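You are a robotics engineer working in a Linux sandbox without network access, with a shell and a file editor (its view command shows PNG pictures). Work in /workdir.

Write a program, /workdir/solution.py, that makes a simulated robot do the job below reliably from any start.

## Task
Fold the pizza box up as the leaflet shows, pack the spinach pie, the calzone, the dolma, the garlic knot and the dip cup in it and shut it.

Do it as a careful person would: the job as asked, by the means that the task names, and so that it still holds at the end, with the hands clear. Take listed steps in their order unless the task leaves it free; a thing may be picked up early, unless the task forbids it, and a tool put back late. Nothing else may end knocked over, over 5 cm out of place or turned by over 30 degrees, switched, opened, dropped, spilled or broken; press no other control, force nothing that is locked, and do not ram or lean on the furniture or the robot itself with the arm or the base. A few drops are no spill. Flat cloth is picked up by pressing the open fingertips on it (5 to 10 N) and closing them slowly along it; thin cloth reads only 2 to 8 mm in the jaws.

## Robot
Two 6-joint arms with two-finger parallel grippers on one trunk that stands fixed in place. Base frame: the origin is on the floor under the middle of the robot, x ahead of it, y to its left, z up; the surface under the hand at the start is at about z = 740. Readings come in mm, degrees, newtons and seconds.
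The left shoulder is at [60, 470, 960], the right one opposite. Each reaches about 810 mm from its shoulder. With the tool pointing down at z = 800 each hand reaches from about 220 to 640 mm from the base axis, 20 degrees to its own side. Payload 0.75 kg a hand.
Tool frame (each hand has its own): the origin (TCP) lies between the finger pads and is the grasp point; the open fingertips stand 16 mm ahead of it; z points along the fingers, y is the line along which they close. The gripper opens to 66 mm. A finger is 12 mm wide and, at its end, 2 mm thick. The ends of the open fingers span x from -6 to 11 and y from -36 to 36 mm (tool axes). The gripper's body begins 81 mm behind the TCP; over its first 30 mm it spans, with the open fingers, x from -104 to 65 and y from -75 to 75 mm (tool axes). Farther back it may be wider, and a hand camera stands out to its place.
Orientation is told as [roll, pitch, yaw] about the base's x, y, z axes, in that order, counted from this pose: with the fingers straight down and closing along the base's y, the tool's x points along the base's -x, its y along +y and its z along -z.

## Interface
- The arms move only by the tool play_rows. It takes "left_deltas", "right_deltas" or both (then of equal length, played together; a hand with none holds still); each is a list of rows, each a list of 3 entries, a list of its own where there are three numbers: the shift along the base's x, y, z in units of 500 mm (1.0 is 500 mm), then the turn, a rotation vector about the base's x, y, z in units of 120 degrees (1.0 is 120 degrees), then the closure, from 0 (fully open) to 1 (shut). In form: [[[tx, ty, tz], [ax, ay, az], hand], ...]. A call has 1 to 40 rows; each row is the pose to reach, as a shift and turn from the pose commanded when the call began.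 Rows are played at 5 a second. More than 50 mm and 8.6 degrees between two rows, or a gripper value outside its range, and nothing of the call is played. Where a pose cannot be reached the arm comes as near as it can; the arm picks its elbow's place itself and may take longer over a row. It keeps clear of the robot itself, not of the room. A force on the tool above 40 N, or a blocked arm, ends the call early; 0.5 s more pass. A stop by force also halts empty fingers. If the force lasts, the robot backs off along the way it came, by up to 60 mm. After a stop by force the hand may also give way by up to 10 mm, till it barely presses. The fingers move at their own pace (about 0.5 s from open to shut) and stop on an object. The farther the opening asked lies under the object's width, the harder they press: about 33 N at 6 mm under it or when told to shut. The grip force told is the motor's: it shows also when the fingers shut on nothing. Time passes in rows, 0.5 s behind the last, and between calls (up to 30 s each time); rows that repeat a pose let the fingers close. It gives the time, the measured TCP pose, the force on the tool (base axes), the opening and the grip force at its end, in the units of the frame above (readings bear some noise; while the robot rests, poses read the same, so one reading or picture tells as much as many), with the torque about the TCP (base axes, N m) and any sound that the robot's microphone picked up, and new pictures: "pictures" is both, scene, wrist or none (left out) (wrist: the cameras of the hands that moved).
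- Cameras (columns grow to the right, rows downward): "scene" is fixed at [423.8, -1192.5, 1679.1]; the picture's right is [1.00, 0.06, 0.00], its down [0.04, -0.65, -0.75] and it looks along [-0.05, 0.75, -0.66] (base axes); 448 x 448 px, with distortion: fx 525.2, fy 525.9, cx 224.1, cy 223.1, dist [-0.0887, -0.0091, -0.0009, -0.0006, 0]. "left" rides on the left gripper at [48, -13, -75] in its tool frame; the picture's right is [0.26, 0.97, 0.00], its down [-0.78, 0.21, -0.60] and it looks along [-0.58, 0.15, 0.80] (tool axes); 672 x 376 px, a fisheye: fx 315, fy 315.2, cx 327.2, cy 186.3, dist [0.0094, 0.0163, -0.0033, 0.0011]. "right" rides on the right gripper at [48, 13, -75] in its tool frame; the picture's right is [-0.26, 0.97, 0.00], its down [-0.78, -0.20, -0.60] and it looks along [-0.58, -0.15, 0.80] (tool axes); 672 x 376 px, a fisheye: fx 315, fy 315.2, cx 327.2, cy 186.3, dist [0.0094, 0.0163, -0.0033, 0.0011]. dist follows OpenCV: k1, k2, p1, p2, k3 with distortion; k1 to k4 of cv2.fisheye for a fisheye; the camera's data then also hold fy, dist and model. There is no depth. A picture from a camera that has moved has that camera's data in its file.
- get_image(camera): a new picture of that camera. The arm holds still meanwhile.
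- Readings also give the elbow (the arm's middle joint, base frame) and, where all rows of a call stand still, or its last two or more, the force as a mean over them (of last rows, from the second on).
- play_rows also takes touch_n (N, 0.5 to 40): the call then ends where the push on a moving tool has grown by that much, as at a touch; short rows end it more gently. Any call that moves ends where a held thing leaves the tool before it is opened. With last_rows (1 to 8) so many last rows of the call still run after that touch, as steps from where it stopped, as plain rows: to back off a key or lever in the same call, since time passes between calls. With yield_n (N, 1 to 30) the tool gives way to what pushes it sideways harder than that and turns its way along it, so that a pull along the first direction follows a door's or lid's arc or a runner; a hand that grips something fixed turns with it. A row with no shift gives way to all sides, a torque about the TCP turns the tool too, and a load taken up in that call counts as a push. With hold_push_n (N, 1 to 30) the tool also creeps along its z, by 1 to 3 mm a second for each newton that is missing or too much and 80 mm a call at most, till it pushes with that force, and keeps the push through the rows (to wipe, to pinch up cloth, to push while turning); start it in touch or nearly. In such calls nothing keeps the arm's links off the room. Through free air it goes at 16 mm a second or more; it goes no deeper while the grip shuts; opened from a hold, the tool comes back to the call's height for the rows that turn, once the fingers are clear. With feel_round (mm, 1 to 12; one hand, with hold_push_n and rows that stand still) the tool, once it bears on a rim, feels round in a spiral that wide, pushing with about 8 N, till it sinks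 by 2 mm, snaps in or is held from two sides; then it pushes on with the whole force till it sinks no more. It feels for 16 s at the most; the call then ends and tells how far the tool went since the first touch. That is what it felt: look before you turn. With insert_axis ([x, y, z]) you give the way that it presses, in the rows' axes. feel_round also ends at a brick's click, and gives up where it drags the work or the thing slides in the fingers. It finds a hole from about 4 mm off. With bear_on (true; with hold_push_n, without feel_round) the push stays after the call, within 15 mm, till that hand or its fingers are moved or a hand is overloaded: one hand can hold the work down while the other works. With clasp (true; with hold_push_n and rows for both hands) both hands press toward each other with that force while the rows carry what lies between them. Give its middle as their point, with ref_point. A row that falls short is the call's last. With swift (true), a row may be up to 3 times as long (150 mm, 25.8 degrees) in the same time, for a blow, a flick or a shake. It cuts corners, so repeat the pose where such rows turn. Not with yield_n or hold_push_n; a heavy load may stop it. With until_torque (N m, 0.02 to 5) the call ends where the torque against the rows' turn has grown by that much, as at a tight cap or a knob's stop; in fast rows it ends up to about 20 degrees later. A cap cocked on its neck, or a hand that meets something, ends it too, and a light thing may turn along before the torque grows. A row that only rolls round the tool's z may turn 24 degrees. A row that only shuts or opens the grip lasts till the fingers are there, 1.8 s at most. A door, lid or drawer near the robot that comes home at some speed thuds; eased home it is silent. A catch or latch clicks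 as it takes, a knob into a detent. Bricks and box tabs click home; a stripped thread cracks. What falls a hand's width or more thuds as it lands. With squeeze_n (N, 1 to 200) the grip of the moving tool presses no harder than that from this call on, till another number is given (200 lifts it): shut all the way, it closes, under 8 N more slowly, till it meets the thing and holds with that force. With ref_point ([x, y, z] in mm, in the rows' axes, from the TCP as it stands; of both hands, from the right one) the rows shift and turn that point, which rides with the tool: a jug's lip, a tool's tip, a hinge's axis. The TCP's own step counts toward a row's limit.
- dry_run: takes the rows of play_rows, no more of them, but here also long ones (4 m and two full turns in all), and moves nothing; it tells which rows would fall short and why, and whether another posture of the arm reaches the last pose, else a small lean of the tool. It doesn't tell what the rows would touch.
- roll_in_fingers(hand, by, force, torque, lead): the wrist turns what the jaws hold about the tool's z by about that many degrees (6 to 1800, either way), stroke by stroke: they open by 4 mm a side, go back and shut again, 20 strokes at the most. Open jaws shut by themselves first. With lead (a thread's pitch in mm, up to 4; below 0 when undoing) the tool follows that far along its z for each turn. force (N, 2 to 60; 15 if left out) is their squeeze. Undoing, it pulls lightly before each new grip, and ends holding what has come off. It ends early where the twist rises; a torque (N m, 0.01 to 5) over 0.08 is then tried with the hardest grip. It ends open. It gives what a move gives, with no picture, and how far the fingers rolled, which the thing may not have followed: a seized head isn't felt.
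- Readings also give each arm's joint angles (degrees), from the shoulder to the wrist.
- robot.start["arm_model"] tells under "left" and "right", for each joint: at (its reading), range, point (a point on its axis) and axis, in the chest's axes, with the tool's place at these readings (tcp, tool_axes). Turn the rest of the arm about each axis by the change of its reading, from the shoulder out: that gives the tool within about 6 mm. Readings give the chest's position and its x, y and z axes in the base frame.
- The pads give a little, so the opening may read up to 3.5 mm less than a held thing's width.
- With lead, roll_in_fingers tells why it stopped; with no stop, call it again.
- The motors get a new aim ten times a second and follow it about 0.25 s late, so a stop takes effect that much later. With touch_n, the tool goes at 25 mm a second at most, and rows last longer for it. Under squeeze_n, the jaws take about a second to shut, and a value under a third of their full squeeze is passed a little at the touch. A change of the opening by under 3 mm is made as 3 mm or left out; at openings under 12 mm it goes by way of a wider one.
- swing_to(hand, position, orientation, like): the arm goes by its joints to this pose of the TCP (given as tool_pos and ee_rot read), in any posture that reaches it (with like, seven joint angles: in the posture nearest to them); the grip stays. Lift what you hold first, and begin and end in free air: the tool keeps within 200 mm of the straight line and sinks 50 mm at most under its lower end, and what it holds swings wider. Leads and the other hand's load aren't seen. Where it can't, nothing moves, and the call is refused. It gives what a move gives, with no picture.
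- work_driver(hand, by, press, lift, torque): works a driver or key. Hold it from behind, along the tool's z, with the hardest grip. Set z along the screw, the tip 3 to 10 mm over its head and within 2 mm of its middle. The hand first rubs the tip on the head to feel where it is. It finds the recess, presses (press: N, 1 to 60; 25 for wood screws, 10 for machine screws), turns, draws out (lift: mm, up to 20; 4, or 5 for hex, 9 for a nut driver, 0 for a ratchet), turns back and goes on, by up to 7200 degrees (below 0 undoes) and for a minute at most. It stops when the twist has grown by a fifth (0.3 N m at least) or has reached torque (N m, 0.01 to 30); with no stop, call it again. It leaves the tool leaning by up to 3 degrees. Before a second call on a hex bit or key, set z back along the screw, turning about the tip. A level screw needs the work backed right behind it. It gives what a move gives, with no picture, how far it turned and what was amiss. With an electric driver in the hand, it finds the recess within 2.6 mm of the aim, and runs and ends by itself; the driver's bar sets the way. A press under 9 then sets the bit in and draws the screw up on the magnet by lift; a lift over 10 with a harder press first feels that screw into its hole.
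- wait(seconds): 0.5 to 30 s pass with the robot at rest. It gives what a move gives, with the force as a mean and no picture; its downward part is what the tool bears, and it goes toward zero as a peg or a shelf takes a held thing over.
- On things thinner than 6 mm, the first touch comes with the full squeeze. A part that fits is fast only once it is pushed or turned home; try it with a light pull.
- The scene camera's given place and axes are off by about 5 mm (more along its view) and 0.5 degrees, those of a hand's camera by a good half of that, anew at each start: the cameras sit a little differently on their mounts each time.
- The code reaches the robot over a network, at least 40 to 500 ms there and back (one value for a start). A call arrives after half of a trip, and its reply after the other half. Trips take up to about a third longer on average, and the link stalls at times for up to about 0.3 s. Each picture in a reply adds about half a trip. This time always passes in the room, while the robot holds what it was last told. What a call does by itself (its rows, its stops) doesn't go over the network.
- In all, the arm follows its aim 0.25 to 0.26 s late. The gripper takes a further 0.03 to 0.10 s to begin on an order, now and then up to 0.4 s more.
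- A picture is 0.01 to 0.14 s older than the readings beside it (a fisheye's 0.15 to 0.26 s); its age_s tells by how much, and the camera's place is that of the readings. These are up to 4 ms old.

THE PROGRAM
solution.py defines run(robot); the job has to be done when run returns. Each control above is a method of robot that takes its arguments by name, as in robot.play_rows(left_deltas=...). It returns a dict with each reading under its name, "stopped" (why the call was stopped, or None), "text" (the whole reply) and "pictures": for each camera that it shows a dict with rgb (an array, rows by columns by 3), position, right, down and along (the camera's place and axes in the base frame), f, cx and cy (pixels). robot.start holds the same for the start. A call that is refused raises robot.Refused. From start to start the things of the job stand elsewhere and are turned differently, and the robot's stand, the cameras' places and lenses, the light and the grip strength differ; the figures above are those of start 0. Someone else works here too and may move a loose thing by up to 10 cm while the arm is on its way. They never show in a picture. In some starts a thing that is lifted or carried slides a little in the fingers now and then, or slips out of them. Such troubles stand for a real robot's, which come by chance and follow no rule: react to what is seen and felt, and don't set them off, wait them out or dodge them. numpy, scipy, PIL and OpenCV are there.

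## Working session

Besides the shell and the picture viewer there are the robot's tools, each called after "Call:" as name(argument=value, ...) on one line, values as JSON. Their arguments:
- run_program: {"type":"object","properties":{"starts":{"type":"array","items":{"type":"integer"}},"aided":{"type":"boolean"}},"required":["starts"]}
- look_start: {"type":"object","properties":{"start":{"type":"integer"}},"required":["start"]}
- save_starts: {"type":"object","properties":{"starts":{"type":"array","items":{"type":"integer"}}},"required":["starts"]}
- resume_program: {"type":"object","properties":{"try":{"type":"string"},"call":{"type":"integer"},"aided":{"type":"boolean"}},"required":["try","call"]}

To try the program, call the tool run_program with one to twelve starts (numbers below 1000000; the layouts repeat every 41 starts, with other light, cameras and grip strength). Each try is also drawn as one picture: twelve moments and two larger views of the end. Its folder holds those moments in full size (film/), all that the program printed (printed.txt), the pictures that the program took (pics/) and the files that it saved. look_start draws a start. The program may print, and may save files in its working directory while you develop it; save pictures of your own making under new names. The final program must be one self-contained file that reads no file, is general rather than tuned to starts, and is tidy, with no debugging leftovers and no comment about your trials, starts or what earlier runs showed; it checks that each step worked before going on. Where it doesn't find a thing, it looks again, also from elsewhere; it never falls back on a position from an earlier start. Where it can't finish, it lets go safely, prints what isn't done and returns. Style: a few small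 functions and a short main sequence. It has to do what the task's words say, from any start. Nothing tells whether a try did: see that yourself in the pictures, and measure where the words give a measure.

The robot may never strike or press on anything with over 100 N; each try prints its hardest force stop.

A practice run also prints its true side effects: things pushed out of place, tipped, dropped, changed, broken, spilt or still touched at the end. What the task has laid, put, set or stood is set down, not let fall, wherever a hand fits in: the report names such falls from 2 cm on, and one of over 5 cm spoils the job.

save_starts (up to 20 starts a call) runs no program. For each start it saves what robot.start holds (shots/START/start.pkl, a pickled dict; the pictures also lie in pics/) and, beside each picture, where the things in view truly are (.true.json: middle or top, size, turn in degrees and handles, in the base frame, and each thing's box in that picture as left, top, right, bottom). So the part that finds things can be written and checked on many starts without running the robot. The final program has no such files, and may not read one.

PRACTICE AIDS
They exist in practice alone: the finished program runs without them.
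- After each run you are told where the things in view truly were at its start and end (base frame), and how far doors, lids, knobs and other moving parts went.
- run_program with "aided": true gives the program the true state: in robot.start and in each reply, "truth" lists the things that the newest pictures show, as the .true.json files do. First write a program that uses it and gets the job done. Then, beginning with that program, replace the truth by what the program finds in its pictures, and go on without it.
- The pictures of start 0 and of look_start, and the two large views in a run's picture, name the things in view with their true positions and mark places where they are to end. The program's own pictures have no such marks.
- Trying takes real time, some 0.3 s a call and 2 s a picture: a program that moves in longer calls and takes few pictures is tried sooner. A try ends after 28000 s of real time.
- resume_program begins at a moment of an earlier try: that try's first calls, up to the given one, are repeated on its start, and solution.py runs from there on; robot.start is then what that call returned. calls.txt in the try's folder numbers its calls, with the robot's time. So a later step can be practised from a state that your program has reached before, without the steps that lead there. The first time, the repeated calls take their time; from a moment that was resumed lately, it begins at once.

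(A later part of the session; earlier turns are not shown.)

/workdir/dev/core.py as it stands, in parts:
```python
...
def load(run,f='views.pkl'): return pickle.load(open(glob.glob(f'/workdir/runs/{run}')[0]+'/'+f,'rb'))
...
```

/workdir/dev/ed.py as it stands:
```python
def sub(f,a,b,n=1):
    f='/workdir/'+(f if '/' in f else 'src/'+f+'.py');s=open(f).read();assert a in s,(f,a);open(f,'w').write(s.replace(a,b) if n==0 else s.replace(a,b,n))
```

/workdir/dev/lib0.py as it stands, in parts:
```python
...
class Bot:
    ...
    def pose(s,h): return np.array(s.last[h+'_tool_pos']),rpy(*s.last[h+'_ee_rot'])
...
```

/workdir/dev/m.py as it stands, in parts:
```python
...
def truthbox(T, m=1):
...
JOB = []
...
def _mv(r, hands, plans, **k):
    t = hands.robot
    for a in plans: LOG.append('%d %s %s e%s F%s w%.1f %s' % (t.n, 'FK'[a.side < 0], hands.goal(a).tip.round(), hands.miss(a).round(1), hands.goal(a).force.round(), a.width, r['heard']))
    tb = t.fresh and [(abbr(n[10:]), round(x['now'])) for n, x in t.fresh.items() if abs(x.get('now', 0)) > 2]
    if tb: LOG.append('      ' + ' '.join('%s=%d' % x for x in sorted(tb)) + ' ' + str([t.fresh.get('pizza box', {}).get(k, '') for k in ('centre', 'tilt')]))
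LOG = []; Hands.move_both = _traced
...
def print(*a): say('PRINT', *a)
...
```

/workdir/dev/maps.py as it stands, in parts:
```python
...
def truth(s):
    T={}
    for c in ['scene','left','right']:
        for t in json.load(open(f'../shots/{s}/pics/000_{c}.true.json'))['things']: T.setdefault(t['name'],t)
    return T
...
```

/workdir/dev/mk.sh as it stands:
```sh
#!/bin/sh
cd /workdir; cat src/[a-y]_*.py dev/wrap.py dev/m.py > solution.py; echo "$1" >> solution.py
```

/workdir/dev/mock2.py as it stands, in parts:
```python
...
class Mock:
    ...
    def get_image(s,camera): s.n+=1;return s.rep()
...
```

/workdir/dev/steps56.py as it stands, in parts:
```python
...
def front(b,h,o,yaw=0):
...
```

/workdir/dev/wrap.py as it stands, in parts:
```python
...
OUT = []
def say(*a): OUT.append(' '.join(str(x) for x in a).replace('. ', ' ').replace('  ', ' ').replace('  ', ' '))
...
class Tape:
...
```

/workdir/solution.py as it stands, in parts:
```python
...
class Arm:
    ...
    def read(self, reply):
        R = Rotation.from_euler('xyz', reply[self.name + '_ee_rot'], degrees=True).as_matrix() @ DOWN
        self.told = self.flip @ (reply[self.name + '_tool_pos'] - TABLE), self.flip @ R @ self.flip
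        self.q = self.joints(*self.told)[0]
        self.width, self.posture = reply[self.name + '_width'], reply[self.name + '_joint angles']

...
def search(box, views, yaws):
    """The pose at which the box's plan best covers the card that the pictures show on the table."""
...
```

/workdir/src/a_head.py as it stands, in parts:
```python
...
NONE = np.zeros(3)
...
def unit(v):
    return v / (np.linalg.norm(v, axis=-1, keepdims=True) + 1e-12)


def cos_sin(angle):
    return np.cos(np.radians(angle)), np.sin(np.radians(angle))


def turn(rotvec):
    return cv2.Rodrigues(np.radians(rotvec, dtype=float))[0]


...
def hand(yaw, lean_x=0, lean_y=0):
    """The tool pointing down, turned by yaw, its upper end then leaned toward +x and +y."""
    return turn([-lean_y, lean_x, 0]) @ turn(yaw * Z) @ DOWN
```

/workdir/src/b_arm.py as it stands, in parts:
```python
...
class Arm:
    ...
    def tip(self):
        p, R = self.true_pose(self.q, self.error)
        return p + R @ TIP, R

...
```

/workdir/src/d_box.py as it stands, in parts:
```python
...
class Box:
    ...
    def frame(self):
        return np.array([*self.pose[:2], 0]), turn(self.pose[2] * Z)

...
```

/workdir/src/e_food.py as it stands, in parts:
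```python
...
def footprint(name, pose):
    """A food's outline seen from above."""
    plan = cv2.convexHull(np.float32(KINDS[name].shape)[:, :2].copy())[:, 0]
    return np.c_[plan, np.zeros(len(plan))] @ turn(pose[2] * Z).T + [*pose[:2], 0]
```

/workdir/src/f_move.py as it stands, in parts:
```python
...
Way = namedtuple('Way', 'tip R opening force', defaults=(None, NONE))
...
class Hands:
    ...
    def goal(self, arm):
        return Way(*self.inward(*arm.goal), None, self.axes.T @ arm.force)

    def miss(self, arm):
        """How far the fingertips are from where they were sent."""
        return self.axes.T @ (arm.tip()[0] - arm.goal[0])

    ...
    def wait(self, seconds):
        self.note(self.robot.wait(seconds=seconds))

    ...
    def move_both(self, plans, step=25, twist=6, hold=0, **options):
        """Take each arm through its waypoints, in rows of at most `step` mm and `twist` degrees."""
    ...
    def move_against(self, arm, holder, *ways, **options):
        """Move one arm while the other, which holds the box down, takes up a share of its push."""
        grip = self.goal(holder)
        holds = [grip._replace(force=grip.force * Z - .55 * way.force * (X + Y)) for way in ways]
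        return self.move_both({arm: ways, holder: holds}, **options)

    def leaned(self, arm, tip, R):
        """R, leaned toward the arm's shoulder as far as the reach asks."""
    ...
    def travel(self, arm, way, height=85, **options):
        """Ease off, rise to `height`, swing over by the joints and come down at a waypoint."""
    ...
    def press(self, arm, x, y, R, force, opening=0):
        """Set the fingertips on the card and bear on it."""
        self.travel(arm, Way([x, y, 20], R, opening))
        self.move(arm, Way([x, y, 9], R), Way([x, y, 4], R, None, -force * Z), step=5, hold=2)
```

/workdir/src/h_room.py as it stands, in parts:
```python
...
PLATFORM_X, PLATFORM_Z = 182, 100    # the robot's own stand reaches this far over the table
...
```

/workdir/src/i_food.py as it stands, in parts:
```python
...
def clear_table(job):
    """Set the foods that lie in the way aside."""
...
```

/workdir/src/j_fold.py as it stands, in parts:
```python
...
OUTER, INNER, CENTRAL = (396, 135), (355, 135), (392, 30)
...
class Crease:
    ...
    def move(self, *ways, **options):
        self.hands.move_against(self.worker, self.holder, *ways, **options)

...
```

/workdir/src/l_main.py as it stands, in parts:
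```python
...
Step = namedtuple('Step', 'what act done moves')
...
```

```bash
cd /workdir/dev; cat > x1.py <<'E'
def run(robot):
    t = Tape(robot)
    job, t.n, first = pickle.load(open('/workdir/runs/060_start2/stage154.pkl', 'rb')); job.robot = t; JOB.append(job)
    def tb():
        t.truth = {}; t.get_image(camera='scene'); return truthbox(t.truth, job.mirror).pose
    hands = job.table
    def trial(label, spots, moves, down, lean=10, mu=.35, opening=0, yawh=-90, step=12):
        p0 = tb(); job.box.pose = p0 + [4, 0, 0]
        poses = [job.box.pose]
        for m in moves: poses += list(np.linspace(poses[-1], job.box.pose + m, 5)[1:])
        plans = {}
        for arm, (x, y) in spots.items():
            R = hand(yawh * arm.side, 0, lean * arm.side)
            tips = [np.array([*pose[:2], 4]) + turn(pose[2] * Z) @ [x, y, 0] for pose in poses]
            ways = [Way(tip, hands.leaned(arm, tip, R), opening) for tip in tips]
            hands.press(arm, *ways[0].tip[:2], ways[0].R, down, opening)
            plans[arm] = [b._replace(force=mu * down * unit(b.tip - a.tip) - down * Z) for a, b in zip(ways, ways[1:])]
        m0 = [hands.miss(a) for a in spots]
        r = hands.move_both(plans, step=step, hold=2)
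        m1 = [hands.miss(a) for a in spots]
        hands.move_both({arm: [ways[-1]._replace(force=-2 * Z), Way(ways[-1].tip + 25 * Z, ways[-1].R)] for arm, ways in plans.items()})
        say(label, 'asked', moves[-1], 'got', (tb() - p0).round(1), 'miss', *[(a.round(), b.round()) for a, b in zip(m0, m1)], r[job.front.name + '_wrist_force'])
    F, K = job.front, job.rear
    try:
        trial('one8', {F: (0, 50)}, [(0, -40, 0)], 8)
        trial('one16', {F: (0, 50)}, [(0, 40, 0)], 16)
        trial('one4', {F: (0, 50)}, [(-40, 0, 0)], 4)
        trial('one8x', {F: (0, 50)}, [(40, 0, 0)], 8)
        trial('one8 lean0', {F: (0, 50)}, [(-40, 0, 0)], 8, 0)
        trial('one8 open', {F: (0, 50)}, [(40, 0, 0)], 8, 0, opening=50)
        trial('one8 yaw0', {F: (0, 50)}, [(-40, 0, 0)], 8, 20, yawh=0)
        trial('two8', {F: (0, 50), K: (0, -230)}, [(40, 0, 0)], 8)
        trial('two16', {F: (0, 50), K: (0, -230)}, [(-40, 0, 0)], 16)
        trial('rot8', {F: (0, 50), K: (0, -230)}, [(0, -30, 3), (0, 0, 6)], 8)
        trial('rot16', {F: (0, 50), K: (0, -230)}, [(0, -30, -3), (0, 0, -6)], 16)
        trial('rotwide', {F: (0, 175), K: (0, -310)}, [(0, 0, 6)], 8)
        trial('rotwide16', {F: (0, 175), K: (0, -310)}, [(0, 0, -6)], 16)
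    except Exception: say(traceback.format_exc())
    open('out.txt', 'w').write('\n'.join(OUT) + '\n')
E
sh mk.sh "$(cat x1.py)"; sed -n 150,156p ../runs/060_start2/calls.txt
```

```text
150 447.7 s play_rows
151 448.2 s get_image
152 451.6 s play_rows
153 453.4 s play_rows
154 454.0 s get_image
155 456.8 s play_rows
156 459.2 s play_rows
```

Call:
resume_program(try="060_start2", call=154, aided=true)

```text
start 2: the program ran to its end; ended at 583 s after 72 calls; force stops 1, the hardest at 40 N; side effects: side box lid is still touched; picture: runs/062_start2/film.png
truly, at the start (base frame, mm): pizza box middle [424.0, -93.0, 741.0], turned 10.0 degrees; spinach pie middle [465.0, 349.0, 751.0], turned 19.0 degrees; pizza box inside top [424.0, -91.0, 743.0], turned 10.0 degrees; calzone middle [365.0, 438.0, 751.0], turned -133.0 degrees; dolma middle [399.0, -416.0, 750.0], turned 166.0 degrees; garlic knot middle [533.0, -368.0, 751.0], turned -11.0 degrees; dip cup middle [581.0, 284.0, 752.0], turned 60.0 degrees; pizza box left lid wing middle [278.0, 126.0, 741.0], turned to 0.0 degrees (shut 90.0, open 0.0); pizza box lid middle [383.0, 141.0, 741.0], turned to 0.0 degrees (shut 90.0, open 0.0); pizza box left front ear middle [331.0, -233.0, 741.0], turned to -0.0 degrees (shut 90.0, open 0.0); pizza box back wall middle [403.0, 27.0, 741.0], turned to -0.0 degrees (shut 90.0, open 0.0); pizza box left back ear middle [289.0, 6.0, 741.0], turned to 0.0 degrees (shut 90.0, open 0.0); pizza box front wall middle [445.0, -212.0, 741.0], turned to -0.0 degrees (shut 90.0, open 0.0); pizza box wall top middle [450.0, -240.0, 741.0], turned to -0.0 degrees (shut 90.0, open 0.0); pizza box left side middle [310.0, -113.0, 741.0], turned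 to 0.0 degrees (shut 90.0, open 0.0); pizza box inner wall middle [454.0, -267.0, 741.0], turned to 0.0 degrees (shut 90.0, open 0.0)
truly, at the end (base frame, mm): pizza box middle [414.0, -115.0, 742.0], turned -1.0 degrees; spinach pie middle [411.0, 386.0, 751.0], turned 90.0 degrees; pizza box inside top [414.0, -114.0, 743.0], turned -1.0 degrees; calzone middle [365.0, 438.0, 751.0], turned -133.0 degrees; dolma middle [397.0, -451.0, 750.0], turned -179.0 degrees; garlic knot middle [478.0, -451.0, 751.0], turned -11.0 degrees; dip cup middle [492.0, 385.0, 752.0], turned 86.0 degrees; pizza box lid middle [417.0, 122.0, 741.0], turned to 0.0 degrees (shut 90.0, open 0.0); pizza box front wall middle [412.0, -237.0, 742.0], turned to 0.0 degrees (shut 90.0, open 0.0); pizza box wall top middle [411.0, -265.0, 742.0], turned to 0.0 degrees (shut 90.0, open 0.0); pizza box left lid wing middle [311.0, 127.0, 742.0], turned to 0.4 degrees (shut 90.0, open 0.0); pizza box lid flap middle [419.0, 233.0, 742.0], turned to 0.4 degrees (shut 90.0, open 0.0); pizza box right lid wing middle [523.0, 123.0, 742.0], turned to 0.3 degrees (shut 90.0, open 0.0); pizza box back wall middle [415.0, 6.0, 742.0], turned to -0.0 degrees (shut 90.0, open 0.0); pizza box inner wall middle [411.0, -292.0, 742.0], turned to -0.0 degrees (shut 90.0, open 0.0); pizza box left side middle [297.0, -114.0, 742.0], turned to 0.3 degrees (shut 90.0, open 0.0)
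truly, parts that move: pizza box left lid wing turns from 90 (shut) to 0 (open) degrees: 0 at the start, 0 to 0.4 on the way, 0.4 at the end; pizza box lid turns from 90 (shut) to 0 (open) degrees: 0 at the start, -0.1 to 0 on the way, 0 at the end; pizza box left front ear turns from 90 (shut) to 0 (open) degrees: -0 at the start, -0 to -0 on the way, 0 at the end; pizza box back wall turns from 90 (shut) to 0 (open) degrees: -0 at the start, -0 to 0.1 on the way, -0 at the end; pizza box left back ear turns from 90 (shut) to 0 (open) degrees: 0 at the start, 0 to 0 on the way, 0 at the end; pizza box front wall turns from 90 (shut) to 0 (open) degrees: -0 at the start, -0 to 0.1 on the way, 0 at the end; pizza box wall top turns from 90 (shut) to 0 (open) degrees: -0 at the start, -0 to -0 on the way, 0 at the end; pizza box left side turns from 90 (shut) to 0 (open) degrees: 0 at the start, 0 to 0.3 on the way, 0.3 at the end
```

```bash
cd /workdir; cut -c1-250 runs/062_start2/out.txt | sed 's/array//g'
```

```text
one8 asked (0, -40, 0) got [ 4.2 -32.6 0.1] miss (([-1., 2., -1.]), ([ 2., 5., -1.])) [-3.4, -8.2, 10.4]
one16 asked (0, 40, 0) got [-0.6 31 0.2] miss (([-2., 3., -2.]), ([-4., 3., -2.])) [4.1, 8.2, 9.2]
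one4 asked (-40, 0, 0) got [-10 -0.2 1.2] miss (([-1., 1., -2.]), ([-1., 1., -1.])) [6.2, 3.8, -1.1]
one8x asked (40, 0, 0) got [32.2 -4.6 -2.6] miss (([-2., 3., -2.]), ([-4., -1., -2.])) [-8.5, -3.0, 10.5]
one8 lean0 asked (-40, 0, 0) got [-24.4 0 2.6] miss (([-2., 2., -3.]), ([-1., 3., -3.])) [7.2, 3.5, 2.0]
one8 open asked (40, 0, 0) got [29.4 -1.4 -3.1] miss (([-1., 3., -2.]), ([-1., 0., -2.])) [-8.3, -3.2, 9.0]
one8 yaw0 asked (-40, 0, 0) got [-30 -2.2 4 ] miss (([-3., 3., -2.]), ([-3., 2., -2.])) [6.1, 2.1, 1.4]
two8 asked (40, 0, 0) got [34.3 -0.2 0 ] miss (([-2., 2., -2.]), ([-4., 1., -2.])) (([-3., -2., -3.]), ([-2., -1., -2.])) [-8.6, -3.2, 11.3]
two16 asked (-40, 0, 0) got [-31.3 -0.2 -0 ] miss (([-3., 3., -2.]), ([-2., 5., -2.])) (([-3., -3., -3.]), ([-2., -5., -2.])) [8.4, 2.3, 10.3]
rot8 asked (0, 0, 6) got [5.2 1.7 4.2] miss (([-2., 2., -2.]), ([-0., 3., -2.])) (([-1., -3., -2.]), ([ 2., -4., -2.])) [5.2, 5.1, 2.2]
226 STOP stopped in row 13 (left hand): the force on the tool passed its limit at 40 N (the readings are from after the
Traceback (most recent call last):
 File "solution.py", line 1599, in run
 trial('rot16', {F: (0, 50), K: (0, -230)}, [(0, -30, -3), (0, 0, -6)], 16)
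 ~~~~~^^^^^^^^^^^^^^^^^^^^^^^^^^^^^^^^^^^^^^^^^^^^^^^^^^^^^^^^^^^^^^^^^^^^^
 File "solution.py", line 1583, in trial
 r = hands.move_both(plans, step=step, hold=2)
 File "solution.py", line 1533, in _traced
 if not any(f.name in TRACE for f in traceback.extract_stack()) or any(f.name in ('travel', 'locate') for f in traceback.extract_stack()): r = _mb(hands, plans, **k); _mv(r, hands, plans); return r
                                     ~~~^^^^^^^^^^^^^^^^^^^
 File "solution.py", line 666, in move_both
 return self.play({arm: done + done[-1:] * hold for arm, done in rows.items()}, **options)
   ~~~~~~~~~^^^^^^^^^^^^^^^^^^^^^^^^^^^^^^^^^^^^^^^^^^^^^^^^^^^^^^^^^^^^^^^^^^^^^^^^^
 File "solution.py", line 648, in play
 raise Trouble(reply['stopped'])
<run_path>.Trouble: stopped in row 13 (left hand): the force on the tool passed its limit at 40 N (the readings are from after the stop); the commanded pose is now the measured one
```

```bash
cd /workdir; grep -n "" runs/061_start2/log.txt | sed 's/ [fn][fb]e=[-0-9]*//g; s/ [lr][fb]e=[-0-9]*//g; s/ [lr]s=[-0-9]*//g; s/ fw=[0-9]*//; s/ iw=[0-9]*//; s/ wt=[0-9]*//' | cut -c1-120 | head -64
```

```text
1:552 F [-45 93 75.] e[ 1.6 -0.4 -0.2] F[0 0 0.] w29.7 
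2:  lf=66 [[392.0, -32.0, 741.0], 0]
3:553 F [-45 93 36.] e[ 0.4 2 -0.3] F[0 0 0.] w29.7 
4:  lf=66 [[392.0, -32.0, 741.0], 0]
5:554 F [-45 93 36.] e[ 0.9 0.8 -0.1] F[0 0 0.] w8.4 
6:  lf=66 [[392.0, -34.0, 741.0], 0]
7:555 F [-45 93 36.] e[ 1.1 0.8 -0.1] F[ 0 0 -8.] w8.4 
8:  lf=66 [[392.0, -33.0, 741.0], 0]
9:556 K [ 0 -354 51.] e[-0.7 -1.1 0.1] F[0 0 0.] w35.7 
10:  lf=66 rlw=98 [[392.0, -33.0, 741.0], 0]
11:557 K [ 0 -333 10.] e[-1.4 -0.8 -0.7] F[0 0 0.] w35.7 
12:  lf=66 rlw=98 [[392.0, -33.0, 741.0], 0]
13:558 K [ 0 -333 10.] e[-0.2 1.1 -0.9] F[0 0 0.] w2.1 
14:  lf=62 rlw=98 [[392.0, -33.0, 741.0], 0]
15:559 K [ -0 -329 46.] e[-0.7 0.9 -0.8] F[0 2 1.] w2.1 
16:  lf=63 lid=5 rlw=98 [[392.0, -33.0, 741.0], 0]
17:560 K [ 0 -318 81.] e[ 0.4 0.7 -1.5] F[-0 3 0.] w2.1 
18:  lf=64 lid=10 rlw=98 [[392.0, -33.0, 741.0], 0]
19:561 K [ -0 -303 113.] e[ 1.6 0.9 -0 ] F[-0 3 -0.] w2.1 
20:  lf=64 lid=14 rlw=98 [[392.0, -33.0, 741.0], 0]
21:562 K [ -0 -282 142.] e[-0.4 0.3 -0.5] F[-0 3 -1.] w2.1 
22:  lf=64 lid=22 rlw=98 [[391.0, -33.0, 742.0], 0]
23:563 K [ -0 -251 172.] e[-0 1.9 -1.7] F[ 0 3 -1.] w2.1 
24:  lf=63 lid=35 rlw=98 [[391.0, -33.0, 741.0], 0]
25:565 K [ -0 -282 142.] e[-0.4 3.8 0.5] F[-0 3 -1.] w1.8 
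26:  lf=62 lid=30 rlw=98 [[391.0, -32.0, 741.0], 0]
27:566 K [ 0 -306 107.] e[-0.5 3.3 1.1] F[-0 3 0.] w1.8 
28:  lf=62 lid=23 rlw=98 [[392.0, -33.0, 741.0], 0]
29:567 K [ -0 -324 64.] e[-0.5 1.6 2.1] F[0 0 0.] w1.8 
30:  lf=62 lid=12 rlw=98 [[392.0, -32.0, 741.0], 0]
31:568 K [ -0 -324 64.] e[-0.4 0.4 1 ] F[0 0 0.] w32.9 
32:  lf=62 lid=12 rlw=98 [[392.0, -32.0, 741.0], 0]
33:569 K [ -0 -324 64.] e[-0.5 0.3 0.8] F[0 0 0.] w32.9 
34:  lf=62 lid=12 rlw=98 [[392.0, -32.0, 741.0], 0]
35:570 K [ -0 -324 64.] e[-0.6 0.2 0.7] F[0 0 0.] w32.9 
36:  lf=62 lid=12 rlw=98 [[392.0, -32.0, 741.0], 0]
37:571 K [ 0 -335 113.] e[ 0.5 -0.2 0.9] F[0 0 0.] w32.9 
38:  lf=62 lid=12 rlw=98 [[392.0, -32.0, 741.0], 0]
39:572 K [ 0 -375 60.] e[ 0.1 -0.9 -0.2] F[0 0 0.] w52.8 
40:  lf=62 lid=12 [[392.0, -32.0, 741.0], 0]
41:573 K [ -0 -365 12.] e[-2.6 -0.8 0.5] F[0 0 0.] w52.8 
42:  lf=62 lid=12 llw=102 [[392.0, -32.0, 741.0], 0]
43:574 K [ -0 -305 10.] e[-1.5 -0.5 -0.9] F[0 0 0.] w52.8 
44:  lf=62 lid=13 llw=102 [[392.0, -32.0, 741.0], 0]
45:575 K [ -0 -296 47.] e[ 1.2 -0.5 -0.6] F[0 0 0.] w52.8 
46:  lf=62 lid=19 llw=102 rlw=98 [[392.0, -32.0, 741.0], 0]
47:576 K [ -0 -282 69.] e[ 0.2 -2.1 -2.2] F[0 0 0.] w52.8 
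48:576 F [-45 93 36.] e[ 1.5 -0.3 -0.4] F[ 0 -2 -8.] w8.4 
49:  lf=62 lid=24 llw=102 rlw=98 [[392.0, -32.0, 741.0], 0]
50:577 K [ 0 -261 104.] e[ 0.4 -2.3 -1.1] F[0 0 0.] w52.8 
51:577 F [-45 93 36.] e[ 1.3 -0.1 -0.4] F[ 0 -2 -8.] w8.4 
52:  lf=62 lid=30 llw=102 rlw=98 [[392.0, -32.0, 741.0], 0]
53:578 K [ -0 -238 132.] e[ 0.7 -2.6 -1.3] F[0 0 0.] w52.8 
54:578 F [-45 93 36.] e[ 1.3 -0.2 -0.4] F[ 0 -2 -8.] w8.4 
55:  lf=62 lid=36 llw=102 rlw=98 [[392.0, -32.0, 742.0], 0]
56:579 K [ -0 -191 148.] e[ 1.4 -4.2 -1.7] F[0 0 0.] w52.8 
57:579 F [-45 93 36.] e[ 1.3 -0.2 -0.4] F[ 0 -2 -8.] w8.4 
58:  lf=62 lid=45 llw=102 rlw=98 [[392.0, -32.0, 741.0], 0]
59:580 K [ 0 -142 137.] e[ 2.1 -4 -2.6] F[0 0 0.] w52.8 
60:580 F [-45 93 36.] e[ 1.3 -0.3 -0.4] F[ 0 -2 -8.] w8.4 
61:  lf=62 lid=55 llw=102 rlw=98 [[392.0, -32.0, 741.0], 0]
62:581 K [ -0 -98 127.] e[ 0.9 -1.3 -0.7] F[0 0 0.] w52.8 
63:581 F [-45 93 36.] e[ 1.3 -0.4 -0.4] F[ 0 -2 -8.] w8.4 
64:  lf=62 lid=78 llw=102 rlw=98 [[392.0, -32.0, 741.0], 0]
```

```bash
cd /workdir/dev; cat ed.py; cat > e1.py <<'E'
from ed import sub
sub('f_move', """            heard += reply.get('heard') or ''
""", """            heard += reply.get('heard') or ''
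            for arm in rows:
                arm.adrift |= f'{arm.name} hand out of reach' in reply['text']
""")
sub('h_room', "PLATFORM_X, PLATFORM_Z = 182, 100", "PLATFORM_X, PLATFORM_Z = 184, 114")
sub('j_fold', "OUTER, INNER, CENTRAL = (396, 135), (355, 135), (392, 30)", "OUTER, INNER, CENTRAL = (400, 135), (355, 135), (392, 30)\nLOST_MOTION = 8    # by this much the box stays behind the fingers that drag it")
sub('j_fold', """        hands.press(arm, *ways[0].tip[:2], ways[0].R, 8)
        plans[arm] = [b._replace(force=2.8 * unit(b.tip - a.tip) - 8 * Z) for a, b in zip(ways, ways[1:])]
""", """        hands.press(arm, *ways[0].tip[:2], ways[0].R, 10)
        path = ways[-1].tip - ways[0].tip
        beyond = ways[-1].tip + unit(path) * min(LOST_MOTION, np.linalg.norm(path))
        ways.append(Way(beyond, hands.leaned(arm, beyond, R), 0))
        plans[arm] = [b._replace(force=3.5 * unit(b.tip - a.tip) - 10 * Z) for a, b in zip(ways, ways[1:])]
""")
sub('j_fold', """    for _ in range(5):
        clear_table(job)
        if (abs(job.box.pose - [*place, 0]) < [6, 14, 2]).all():""", """    for _ in range(4):
        clear_table(job)
        if (abs(job.box.pose - [*place, 0]) < [7, 15, 2.5]).all():""")
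sub('j_fold', "hand(sx * sy * (angle - 90))), opening)", "hand(sx * sy * (max(angle, -10) - 90))), opening)")
sub('j_fold', "156, 95, 90, (-35", "156, 95, 87, (-35")
sub('j_fold', "156, 95, 90, (27", "156, 95, 87, (27")
sub('g_job', """        self.box = box
        if learn:""", """        self.move_box(box)
        if learn:""")
sub('g_job', """    def fit_box(self""", """    def move_box(self, box):
        \"\"\"Take over a new state of the box; the foods in it have gone along.\"\"\"
        (before, Q), (origin, R) = self.box.frame(), box.frame()
        for name in [name for name, pose in self.foods.items() if in_box(self.box, name, pose, 15)]:
            x, y, yaw = self.foods[name]
            self.foods[name] = np.r_[(origin + R @ Q.T @ ([x, y, 0] - before))[:2], yaw + box.pose[2] - self.box.pose[2]]
        self.box = box

    def fit_box(self""")
sub('i_food', """def in_box(job, name, pose, slack=0):
    origin, axes = job.box.frame()
    return (abs((footprint(name, pose) - origin) @ axes + 2 * Y)[:, :2] <= 77 + slack).all()


def packed(job, name):
    return in_box(job, name, job.foods[name], 4)""", """def packed(job, name):
    return in_box(job.box, name, job.foods[name], 4)""")
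sub('i_food', "if in_box(job, name, target.pose)]", "if in_box(job.box, name, target.pose)]")
sub('i_food', "3 * in_box(job, name, pose, 20)", "3 * in_box(job.box, name, pose, 20)")
E
python3 e1.py; cat >> ../src/e_food.py <<'E'
def in_box(box, name, pose, slack=0):
    \"\"\"Whether a food lies on the part of the floor that is to hold the foods, or within `slack` mm of it.\"\"\"
    origin, axes = box.frame()
    return (abs((footprint(name, pose) - origin) @ axes + 2 * Y)[:, :2] <= 77 + slack).all()


E
sed -i 's/\\"/"/g' ../src/e_food.py; tail -16 ../src/e_food.py
cat > ../src/k_shut.py <<'E'
# ---------------------------------------------------------------- shutting

def toward_back(angle):
    return np.array([0, -cos_sin(angle)[0], cos_sin(angle)[1]])


def on_lid(wall, lid, r):
    """The point of the lid that is r from its crease, at these angles of back wall and lid."""
    return np.array([0, -96.7, 1.5]) + 49 * toward_back(wall) + r * toward_back(wall + lid)


def behind_lid(wall, lid, r, lean, force, forward=0):
    """The shut fingertips against the lid's outer face."""
    normal = toward_back(wall + lid + 90)
    return Way(on_lid(wall, lid, r) - 3 * normal, hand(0, 0, lean), 0, force * normal + forward * Y)


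def raise_lid(hands, arm, flap):
    """Lift the lid by its flap till it stays up far enough for the fingers to get under it."""
    def pinch(total, opening):
        c, s = cos_sin(total)
        force = min(total / 14, 1) * (3.5 * np.array([0, c * -1, s]) + 1.6 * np.array([0, s, c]))
        return Way(on_lid(.5 * total, .5 * total, 183) + 10 * toward_back(total + flap), hand(0, 0, flap - 90 + total), opening, force)

    start, end = pinch(0, 36), pinch(18, 0)._replace(force=NONE)
    hands.travel(arm, start._replace(tip=start.tip - 45 * start.R[:, 2]))
    hands.move(arm, start, step=10)
    hands.move(arm, pinch(0, 0), hold=4, squeeze_n=15)
    hands.move(arm, *[pinch(total, 0) for total in (10, 20, 30, 40, 52)], hold=1)
    hands.wait(10)
    hands.move(arm, pinch(40, 0), pinch(28, 0), end, *[end._replace(opening=33)] * 3,
               Way(end.tip - 50 * end.R[:, 2], end.R), squeeze_n=200)


def swing_lid_over(hands, arm, holder):
    """Stand the back wall up by pushing close to the lid's crease, then bend the lid over the box."""
    R = hand(0, 0, -48)
    hands.travel(arm, Way([0, -375, 60], R, 0), height=150)
    hands.move(arm, Way([0, -365, 14], R), Way([0, -306, 14], R), step=12)
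    hands.move_against(arm, holder, *[behind_lid(*row) for row in (
        (3, 14, 152, -62, 1), (10, 20, 150, -72, 1.5), (22, 26, 150, -74, 1.7), (33, 30, 145, -74, 1.7),
        (33, 30, 60, -74, 2.5), (22, 42, 38, -71, 3.5), (45, 42, 38, -68, 4), (70, 42, 38, -65, 4.5),
        (90, 42, 38, -60, 6))], step=10, hold=1)
    hands.wait(12)
    hands.move_against(arm, holder, *[behind_lid(*row) for row in (
        (90, 52, 70, -55, 4), (90, 60, 95, -50, 3), (90, 64, 112, -48, 2.5), (90, 62, 110, -48, 2))], step=8, hold=1)


def tuck_flap(hands, arm, presser):
    """Push the flap back and let it slide down the fingers, which reach in over the front wall like a shoehorn."""
    def both(y, z, lean, push, lid, press, forward=0):
        hands.move_both({arm: [Way([0, y, z], hand(0, 0, lean), 0, -push * Y)],
                         presser: [behind_lid(90, lid, 110, -48, press, forward)]}, step=4, hold=1)

    both(122, 80, 25, 0, 71, 2.5)
    both(108, 70, 25, 1, 71, 3)
    both(97, 62, 25, 3, 71, 4, 1)
    both(87, 55, 24, 4, 71, 4.5, 2)
    both(78, 47, 23, 4.5, 71, 5, 2)
    both(78, 47, 23, 4.5, 77, 8, 2)
    both(78, 47, 30, 4.5, 83, 10, 1)
    both(78, 47, 33, 4.5, 86, 12, 1)
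    both(88, 58, 33, 1, 88, 12, 1)
    both(105, 75, 33, 0, 90, 13, 1)


def press_lid(hands, arm, presser):
    hands.wait(15)
    tip, Q = hands.goal(presser)[:2]
    hands.move(presser, Way(tip, Q), Way(tip + 10 * Z, Q), Way(tip + 40 * Z, Q), Way(tip + [0, -150, 100], Q))


def lid_angle(job):
    return job.box.angle['back wall'] + job.box.angle['lid']


def shut(job):
    hands, front, rear = job.hands, job.front, job.rear
    grip = Way(np.array([-45, 93.2, 36]), hand(0, -50, 0))
    hands.travel(front, grip._replace(tip=grip.tip + 39 * Z, opening=30))
    hands.move(front, grip, step=10, hold=1)
    hands.move(front, grip._replace(opening=0), hold=4, squeeze_n=200)
    hands.move(front, grip._replace(force=-8 * Z), hold=1)
    if lid_angle(job) < 15:
        raise_lid(hands, rear, min(job.box.angle['flap'], 63))
    job.box.angle.update({'back wall': 90, 'lid': 90, 'flap': 87})
    swing_lid_over(hands, rear, front)
    away = grip.tip - 40 * grip.R[:, 2]
    hands.move(front, grip, *[grip._replace(opening=20)] * 3, Way(away, grip.R), Way(away + 60 * Y, grip.R),
               Way([-40, 220, 110], hand(0, -10, 0)), Way([0, 190, 110], hand(0, 10, 25)), Way([0, 150, 100], hand(0, 0, 25), 0))
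    tuck_flap(hands, front, rear)
    press_lid(hands, front, rear)


E
python3 - <<'E'
from ed import sub
sub('l_main', "Step('shut the lid', shut, is_shut, ['back wall', 'lid'])", "Step('shut the lid', shut, lambda job: lid_angle(job) > 174, ['back wall', 'lid', 'flap'])")
E
git -C .. status 2>/dev/null | head -1; grep -n "force = min(total" ../src/k_shut.py
```

```text
def sub(f,a,b,n=1):
    f='/workdir/'+(f if '/' in f else 'src/'+f+'.py');s=open(f).read();assert a in s,(f,a);open(f,'w').write(s.replace(a,b) if n==0 else s.replace(a,b,n))
                found[wanted[i]] = fits[i][j][0]
    return found


def footprint(name, pose):
    """A food's outline seen from above."""
    plan = cv2.convexHull(np.float32(KINDS[name].shape)[:, :2].copy())[:, 0]
    return np.c_[plan, np.zeros(len(plan))] @ turn(pose[2] * Z).T + [*pose[:2], 0]


def in_box(box, name, pose, slack=0):
    """Whether a food lies on the part of the floor that is to hold the foods, or within `slack` mm of it."""
    origin, axes = box.frame()
    return (abs((footprint(name, pose) - origin) @ axes + 2 * Y)[:, :2] <= 77 + slack).all()


22:        force = min(total / 14, 1) * (3.5 * np.array([0, c * -1, s]) + 1.6 * np.array([0, s, c]))
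```

```bash
cd /workdir/dev; python3 - <<'E'
from ed import sub
sub('k_shut', "3.5 * np.array([0, c * -1, s])", "3 * np.array([0, -c, s])")
sub('dev/m.py', """    if tb: LOG.append('      ' + ' '.join('%s=%d' % x for x in sorted(tb)) + ' ' + str([t.fresh.get('pizza box', {}).get(k, '') for k in ('centre', 'tilt')]))""",
"""    if tb:
        B, L = t.truth.get('pizza box'), t.fresh.get('pizza box lid'); w = ''
        if B and L: w = 'W=%.0f' % np.degrees(np.arctan2(L['pivot'][2] - B['centre'][2], np.hypot(*(np.array(L['pivot']) - B['centre'])[:2]) - 96.7))
        LOG.append('      ' + ' '.join('%s=%d' % x for x in sorted(tb)) + ' ' + w + ' ' + str([t.fresh.get('pizza box', {}).get(k, '') for k in ('centre', 'tilt')]))""")
E
cat > lg.sh <<'E'
#!/bin/sh
# compact shut log
python3 - "$@" <<'P'
import re,sys
L=open('/workdir/runs/%s/log.txt'%sys.argv[1]).read().split('\n'); lo=int(sys.argv[2]) if len(sys.argv)>2 else 0; hi=int(sys.argv[3]) if len(sys.argv)>3 else 9999
out='';n=0
for l in L:
    if not l: continue
    if l[0]!=' ': n=int(l.split()[0])
    if not lo<=n<=hi: continue
    if l[0]==' ':
        l=re.sub(r' (lfe|rfe|ls|rs|fw|iw|wt)=[-0-9]+','',l); l=re.sub(r' [lr]be=(8[5-9]|9[0-9])\b','',l); l=re.sub(r' [lr]lw=(8[5-9]|9[0-9]|10[0-9])\b','',l); l=l.replace('.0','').replace(',','').replace('[[','[').replace(']]',']')
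        out+=' |'+l
    elif ' F [-45 93 36' in l and ' K ' in out.split('\n')[-1] and out.split('\n')[-1].startswith(str(n)): out+=' F'+re.search(r'e\[.*?\]',l)[0]
    else: out+=(' ' if out.split('\n')[-1].startswith(str(n)) else '\n')+re.sub(r' w[0-9.]+ ','',l).replace('[ ','[').replace('.]',']')
print(out)
P
E
chmod +x lg.sh; sh mk.sh "RESUME=('060_start2',551);TRACE=('swing_lid_over','raise_lid','tuck_flap','press_lid');TRIES=1"; python3 -c "
import ast;ast.parse(open('/workdir/solution.py').read())"
```

```text
(no output)
```

Call:
resume_program(try="060_start2", call=551, aided=true)

```text
start 2: the program ran to its end; ended at 1972 s after 58 calls; force stops 0; side effects: none; picture: runs/063_start2/film.png
truly, at the start (base frame, mm): pizza box middle [424.0, -93.0, 741.0], turned 10.0 degrees; spinach pie middle [465.0, 349.0, 751.0], turned 19.0 degrees; pizza box inside top [424.0, -91.0, 743.0], turned 10.0 degrees; calzone middle [365.0, 438.0, 751.0], turned -133.0 degrees; dolma middle [399.0, -416.0, 750.0], turned 166.0 degrees; garlic knot middle [533.0, -368.0, 751.0], turned -11.0 degrees; dip cup middle [581.0, 284.0, 752.0], turned 60.0 degrees; pizza box left lid wing middle [278.0, 126.0, 741.0], turned to 0.0 degrees (shut 90.0, open 0.0); pizza box lid middle [383.0, 141.0, 741.0], turned to 0.0 degrees (shut 90.0, open 0.0); pizza box left front ear middle [331.0, -233.0, 741.0], turned to -0.0 degrees (shut 90.0, open 0.0); pizza box back wall middle [403.0, 27.0, 741.0], turned to -0.0 degrees (shut 90.0, open 0.0); pizza box left back ear middle [289.0, 6.0, 741.0], turned to 0.0 degrees (shut 90.0, open 0.0); pizza box front wall middle [445.0, -212.0, 741.0], turned to -0.0 degrees (shut 90.0, open 0.0); pizza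 box wall top middle [450.0, -240.0, 741.0], turned to -0.0 degrees (shut 90.0, open 0.0); pizza box left side middle [310.0, -113.0, 741.0], turned to 0.0 degrees (shut 90.0, open 0.0); pizza box inner wall middle [454.0, -267.0, 741.0], turned to 0.0 degrees (shut 90.0, open 0.0)
truly, at the end (base frame, mm): pizza box inside top [390.0, -19.0, 743.0], turned -2.0 degrees; pizza box wall top middle [386.0, -114.0, 791.0], turned to 89.5 degrees (shut 90.0, open 0.0); pizza box front wall middle [386.0, -117.0, 766.0], turned to 89.4 degrees (shut 90.0, open 0.0); pizza box inner wall middle [387.0, -110.0, 766.0], turned to 89.6 degrees (shut 90.0, open 0.0); pizza box back wall middle [394.0, 77.0, 766.0], turned to 87.6 degrees (shut 90.0, open 0.0)
truly, parts that move: pizza box left lid wing turns from 90 (shut) to 0 (open) degrees: 0 at the start, 0 to 102.5 on the way, 95.9 at the end; pizza box lid turns from 90 (shut) to 0 (open) degrees: 0 at the start, -1.4 to 94.5 on the way, 94.4 at the end; pizza box left front ear turns from 90 (shut) to 0 (open) degrees: -0 at the start, -0 to 90 on the way, 89.6 at the end; pizza box back wall turns from 90 (shut) to 0 (open) degrees: -0 at the start, -0 to 90.7 on the way, 87.6 at the end; pizza box left back ear turns from 90 (shut) to 0 (open) degrees: 0 at the start, 0 to 94.1 on the way, 90 at the end; pizza box front wall turns from 90 (shut) to 0 (open) degrees: -0 at the start, -0 to 90.5 on the way, 89.4 at the end; pizza box wall top turns from 90 (shut) to 0 (open) degrees: -0 at the start, -0 to 90.6 on the way, 89.5 at the end; pizza box left side turns from 90 (shut) to 0 (open) degrees: 0 at the start, 0 to 90.2 on the way, 90.1 at the end
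```

```bash
cd /workdir; cat runs/063_start2/out.txt | cut -c1-200; dev/lg.sh 063_start2 559 | cut -c1-190
```

```text
551 == shut the lid
607 fit 650 0.000 [395 21 2.] [ 5.3 0.4 -0 ] bw=89/88 lid=88/94 flap=85/85 fbe=98/90 nbe=95/90 Nwg=103/96
DONE
609 calls 172 s real

559 K [0 -329 47] e[-0.7 0.6 -0.7] F[0 -2 1] |  lf=63 lid=4 W=6 [392 -33 741] 0]
560 K [0 -318 83] e[0.8 -0.8 -1 ] F[0 -2 3] |  lf=64 lid=8 W=13 [392 -33 743] 1]
561 K [-0 -302 116] e[2.4 -2.2 -0 ] F[0 -2 3] |  lf=65 lid=12 W=19 [392 -32 744] 2]
562 K [-0 -281 146] e[1.9 -4.4 0.9] F[0 -1 3] |  lf=66 lid=13 W=27 [392 -32 744] 2]
563 K [-0 -249 176] e[2.7 -2.8 1.5] F[-0 -1 3] |  lf=66 lid=14 W=36 [392 -32 742] 0]
565 K [-0 -281 146] e[2.2 -1.4 1.8] F[0 -1 3] |  lf=66 lid=7 W=31 [392 -32 742] 0]
566 K [0 -306 109] e[0.9 -0.6 1.6] F[0 -2 3] |  lf=66 lid=3 W=22 [392 -32 742] 0]
567 K [0 -321 76] e[0.2 -0.1 2.4] F[0 0 0] |  lf=64 W=16 [392 -32 741] 0]
568 K [0 -321 76] e[-0.4 -0.8 0.4] F[0 0 0] |  lf=65 W=12 [392 -32 741] 0]
569 K [0 -321 76] e[-0.6 -0.9 0.3] F[0 0 0] |  lf=65 W=12 [392 -32 741] 0]
570 K [0 -321 76] e[-0.7 -0.9 0.1] F[0 0 0] |  lf=65 W=12 [392 -32 741] 0]
571 K [-0 -329 125] e[0.4 0 1.1] F[0 0 0] |  lf=65 W=12 [392 -32 741] 0]
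572 K [0 -375 60] e[0.6 -1 1.1] F[0 0 0] |  lf=65 W=12 [392 -32 741] 0]
573 K [-0 -365 14] e[-2.5 -0.8 0.3] F[0 0 0] |  lf=65 W=12 [392 -31 741] 0]
574 K [-0 -306 14] e[-1.3 -1.6 0.3] F[0 0 0] |  lf=65 W=14 [392 -32 741] 0]
575 K [0 -292 46] e[-0.1 1.1 -0.4] F[-0 0 1] Fe[ 1.2 -0.8 -0.3] |  lf=65 W=19 [392 -32 741] 0]
576 K [-0 -276 82] e[1.5 0.2 0 ] F[-0 1 1] Fe[ 1.2 -0.8 -0.3] |  lf=65 lid=4 W=25 [392 -32 741] 0]
577 K [0 -245 129] e[0.3 -0.3 -0.4] F[0 1 1] Fe[ 1.2 -0.8 -0.3] |  lf=65 lid=9 W=35 [392 -32 742] 0]
578 K [0 -206 156] e[-2.3 0.7 -0.5] F[-0 2 1] Fe[ 1.1 -0.8 -0.3] |  lf=65 lid=11 W=47 [392 -32 742] 0]
579 K [-0 -168 80] e[-0.9 1.2 0.3] F[-0 2 1] Fe[ 1.2 -0.9 -0.3] |  bw=46 lid=10 W=46 [392 -32 741] 0]
580 K [0 -161 53] e[-2.4 2.5 2.7] F[-0 3 2] Fe[ 1.2 -0.9 -0.4] |  bw=46 lid=9 W=46 [392 -32 741] 0]
581 K [0 -136 74] e[-4.2 1.7 -1.2] F[-0 4 0] Fe[ 1.1 -0.9 -0.4] |  bw=60 lid=7 W=61 [392 -32 743] 1]
582 K [-0 -102 84] e[-6 2.8 -2.6] F[0 4 -2] Fe[ 1.1 -0.9 -0.4] |  bw=87 lid=7 W=86 [392 -32 741] 0]
583 K [0 -74 81] e[2.6 -4.3 -3.8] F[-0 4 -4] Fe[ 1.1 -0.9 -0.4] |  bw=91 lid=34 W=91 [392 -32 741] 0]
585 K [0 -43 96] e[1 -1.6 -4.8] F[-0 2 -3] Fe[ 1.1 -1 -0.4] |  bw=91 lid=51 W=91 [392 -32 741] 0]
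586 K [0 -16 101] e[-0.6 -2 -3.2] F[0 2 -3] Fe[ 1.1 -1 -0.4] |  lf=65 lid=58 W=91 [392 -32 741] 0]
587 K [0 3 102] e[4 -3.6 -1.2] F[0 1 -2] Fe[ 1.3 -0.7 -0.4] |  lf=65 lid=61 W=91 [393 -32 741] 0]
588 K [-0 -1 105] e[1.1 -1.9 -3 ] F[0 1 -2] Fe[ 1.2 -0.8 -0.4] |  lf=65 lid=60 W=91 [393 -32 741] 0]
589 F [0 150 100] e[0.6 0.7 0.6] F[0 0 0] |  bw=91 lf=65 lid=60 W=91 [393 -32 741] 0]
590 F [0 122 80] e[0.5 0.9 -0.1] F[0 0 0] 590 K [0 6 89] e[-0 -1.2 -2.8] F[-0 1 -2] |  lf=65 lid=70 W=91 [393 -32 741] 0]
591 F [0 108 70] e[0.8 -1.4 1 ] F[0 -1 0] 591 K [0 6 89] e[0 -0.8 -3.1] F[-0 1 -3] |  lf=65 lid=70 W=91 [393 -32 741] 0]
592 F [-0 97 62] e[1.2 -0.4 1.1] F[0 -3 0] 592 K [0 6 89] e[0.2 -0.2 -3 ] F[0 2 -4] |  lf=81 lid=70 W=91 [393 -32 741] 0]
593 F [0 87 55] e[0.3 -1.9 1.6] F[0 -4 0] 593 K [0 6 89] e[-1.1 1.1 -4.1] F[0 3 -4] |  lf=99 lid=71 W=91 [392 -32 741] 0]
594 F [0 78 47] e[-2.1 -5.7 1.6] F[-0 -4 0] 594 K [0 6 89] e[-5.9 4.3 -4.4] F[0 4 -5] |  lf=102 lid=78 W=86 [390 -25 741] 0]
595 F [0 78 47] e[-2 -5 -0.5] F[-0 -4 0] 595 K [-0 10 78] e[-6.5 0.9 -9.9] F[-0 4 -8] |  lf=98 lid=85 W=87 [389 -21 741] 0]
596 F [0 78 47] e[-2.9 -4.9 0.7] F[-0 -4 0] 596 K [0 12 67] e[-6.3 -0.7 -9.7] F[0 2 -10] |  lf=95 lid=90 W=88 [390 -20 741] 0]
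597 F [0 78 47] e[-3.3 -7.6 2.2] F[-0 -4 0] 597 K [-0 13 61] e[-6.9 -2.4 -14.5] F[0 2 -12] |  lf=85 lid=94 W=87 [390 -20 741] 0]
598 F [-0 88 58] e[-0.8 -2.8 1.1] F[0 -1 0] 598 K [0 13 57] e[-7.1 -2.2 -11 ] F[0 1 -12] |  lf=86 lid=94 W=88 [390 -20 741] 0]
599 F [-0 105 75] e[1.1 -0.6 -0.3] F[0 0 0] 599 K [0 13 54] e[-7 -0.2 -7 ] F[-0 1 -13] |  lf=89 lid=92 W=91 [390 -20 741] 0]
601 K [0 13 54] e[-1.4 0.7 -4.5] F[0 0 0] |  lf=85 lid=94 W=88 [390 -20 741] 0]
602 K [0 13 64] e[-0.6 1.4 -0.4] F[0 0 0] |  lf=85 lid=94 W=88 [390 -20 741] 0]
603 K [0 13 94] e[-1.7 1 -2.2] F[0 0 0] |  lf=85 lid=94 W=88 [390 -20 741] 0]
604 K [-0 -137 154] e[0.3 -0.1 -0.4] F[0 0 0] |  bw=88 lf=85 lid=94 W=88 [390 -20 741] 0]
605 F [-0 170 170] e[0.9 0.8 0.4] F[0 0 0] |  bw=88 lf=85 lid=94 W=88 [390 -20 741] 0]
606 K [-0 -330 170] e[1.1 -0.3 0.4] F[0 0 0] |  bw=88 lf=85 lid=94 W=88 ['' '']
608 F [330 420 240] e[1.6 -0.4 0.8] F[0 0 0] |  bw=88 lf=85 lid=94 W=88 ['' '']
609 K [330 -420 240] e[0.7 0.6 0.1] F[0 0 0] |  bw=88 lf=85 ['' '']
```

View /workdir/runs/063_start2/film.png

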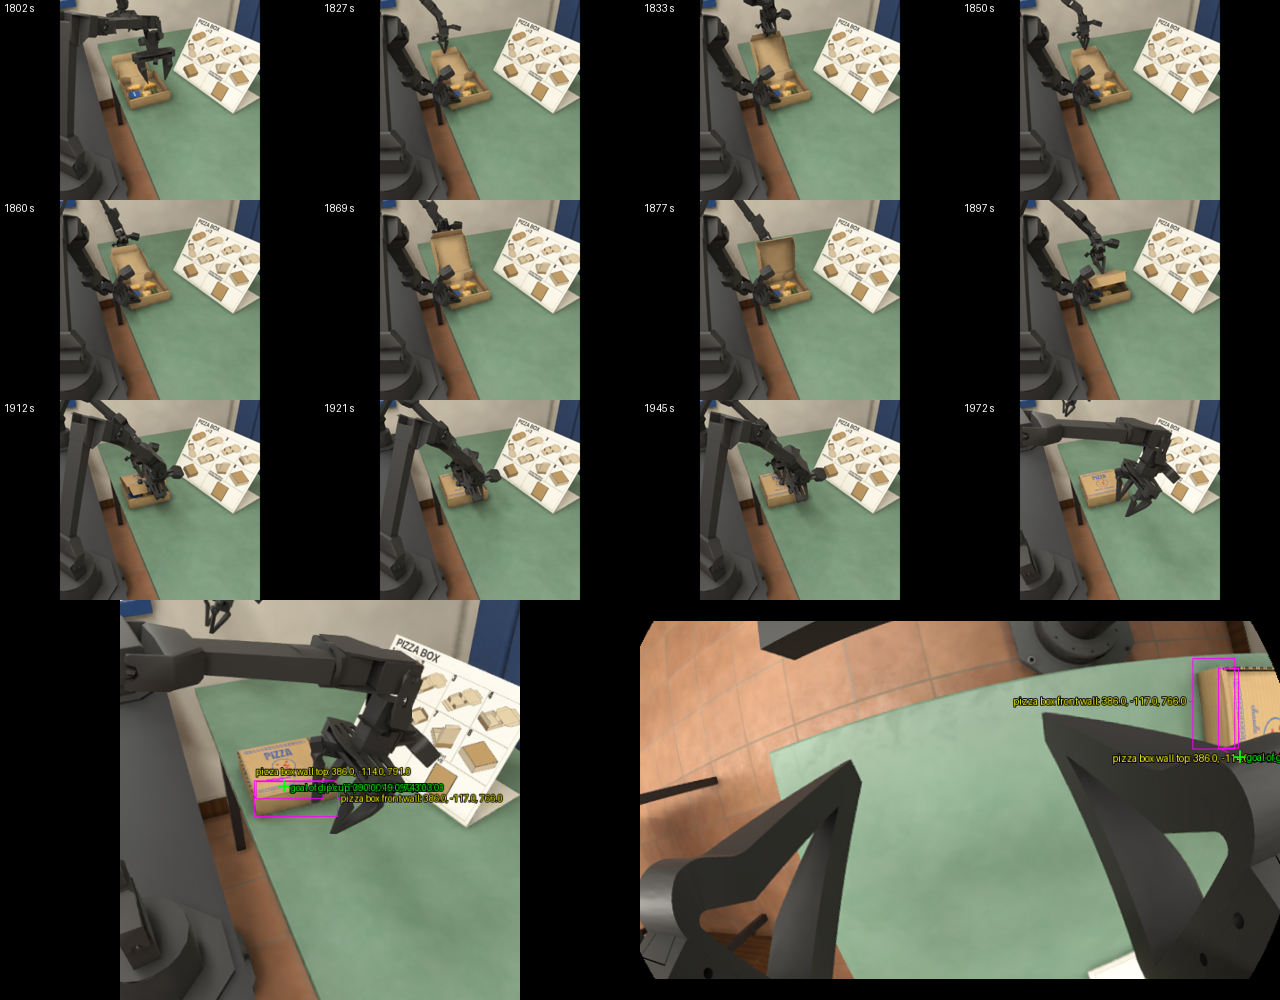

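```bash
cd /workdir/dev; python3 - <<'E'
from ed import sub
s=open('/workdir/src/k_shut.py').read()
a=s.index("    both(122, 80"); b=s.index("def press_lid")
s=s[:a]+"""    both(122, 80, 25, 0, 70, 2.5)
    both(108, 70, 25, 1, 70, 3)
    both(97, 62, 25, 2.5, 70, 3.5, 1)
    both(87, 55, 24, 3, 70, 4, 1.5)
    both(80, 48, 23, 3, 70, 4, 1.5)
    both(80, 48, 23, 3, 77, 7, 1.5)
    both(80, 48, 30, 2.5, 83, 9, 1)
    both(80, 48, 33, 2, 86, 11, 1)
    both(88, 58, 33, 0, 88, 12, 1)
    both(105, 75, 33, 0, 90, 13, 1)


"""+s[b:]
open('/workdir/src/k_shut.py','w').write(s)
E
sh mk.sh "RESUME=('060_start16',502);TRACE=('swing_lid_over','raise_lid','tuck_flap','press_lid');TRIES=1"
```

```text
(no output)
```

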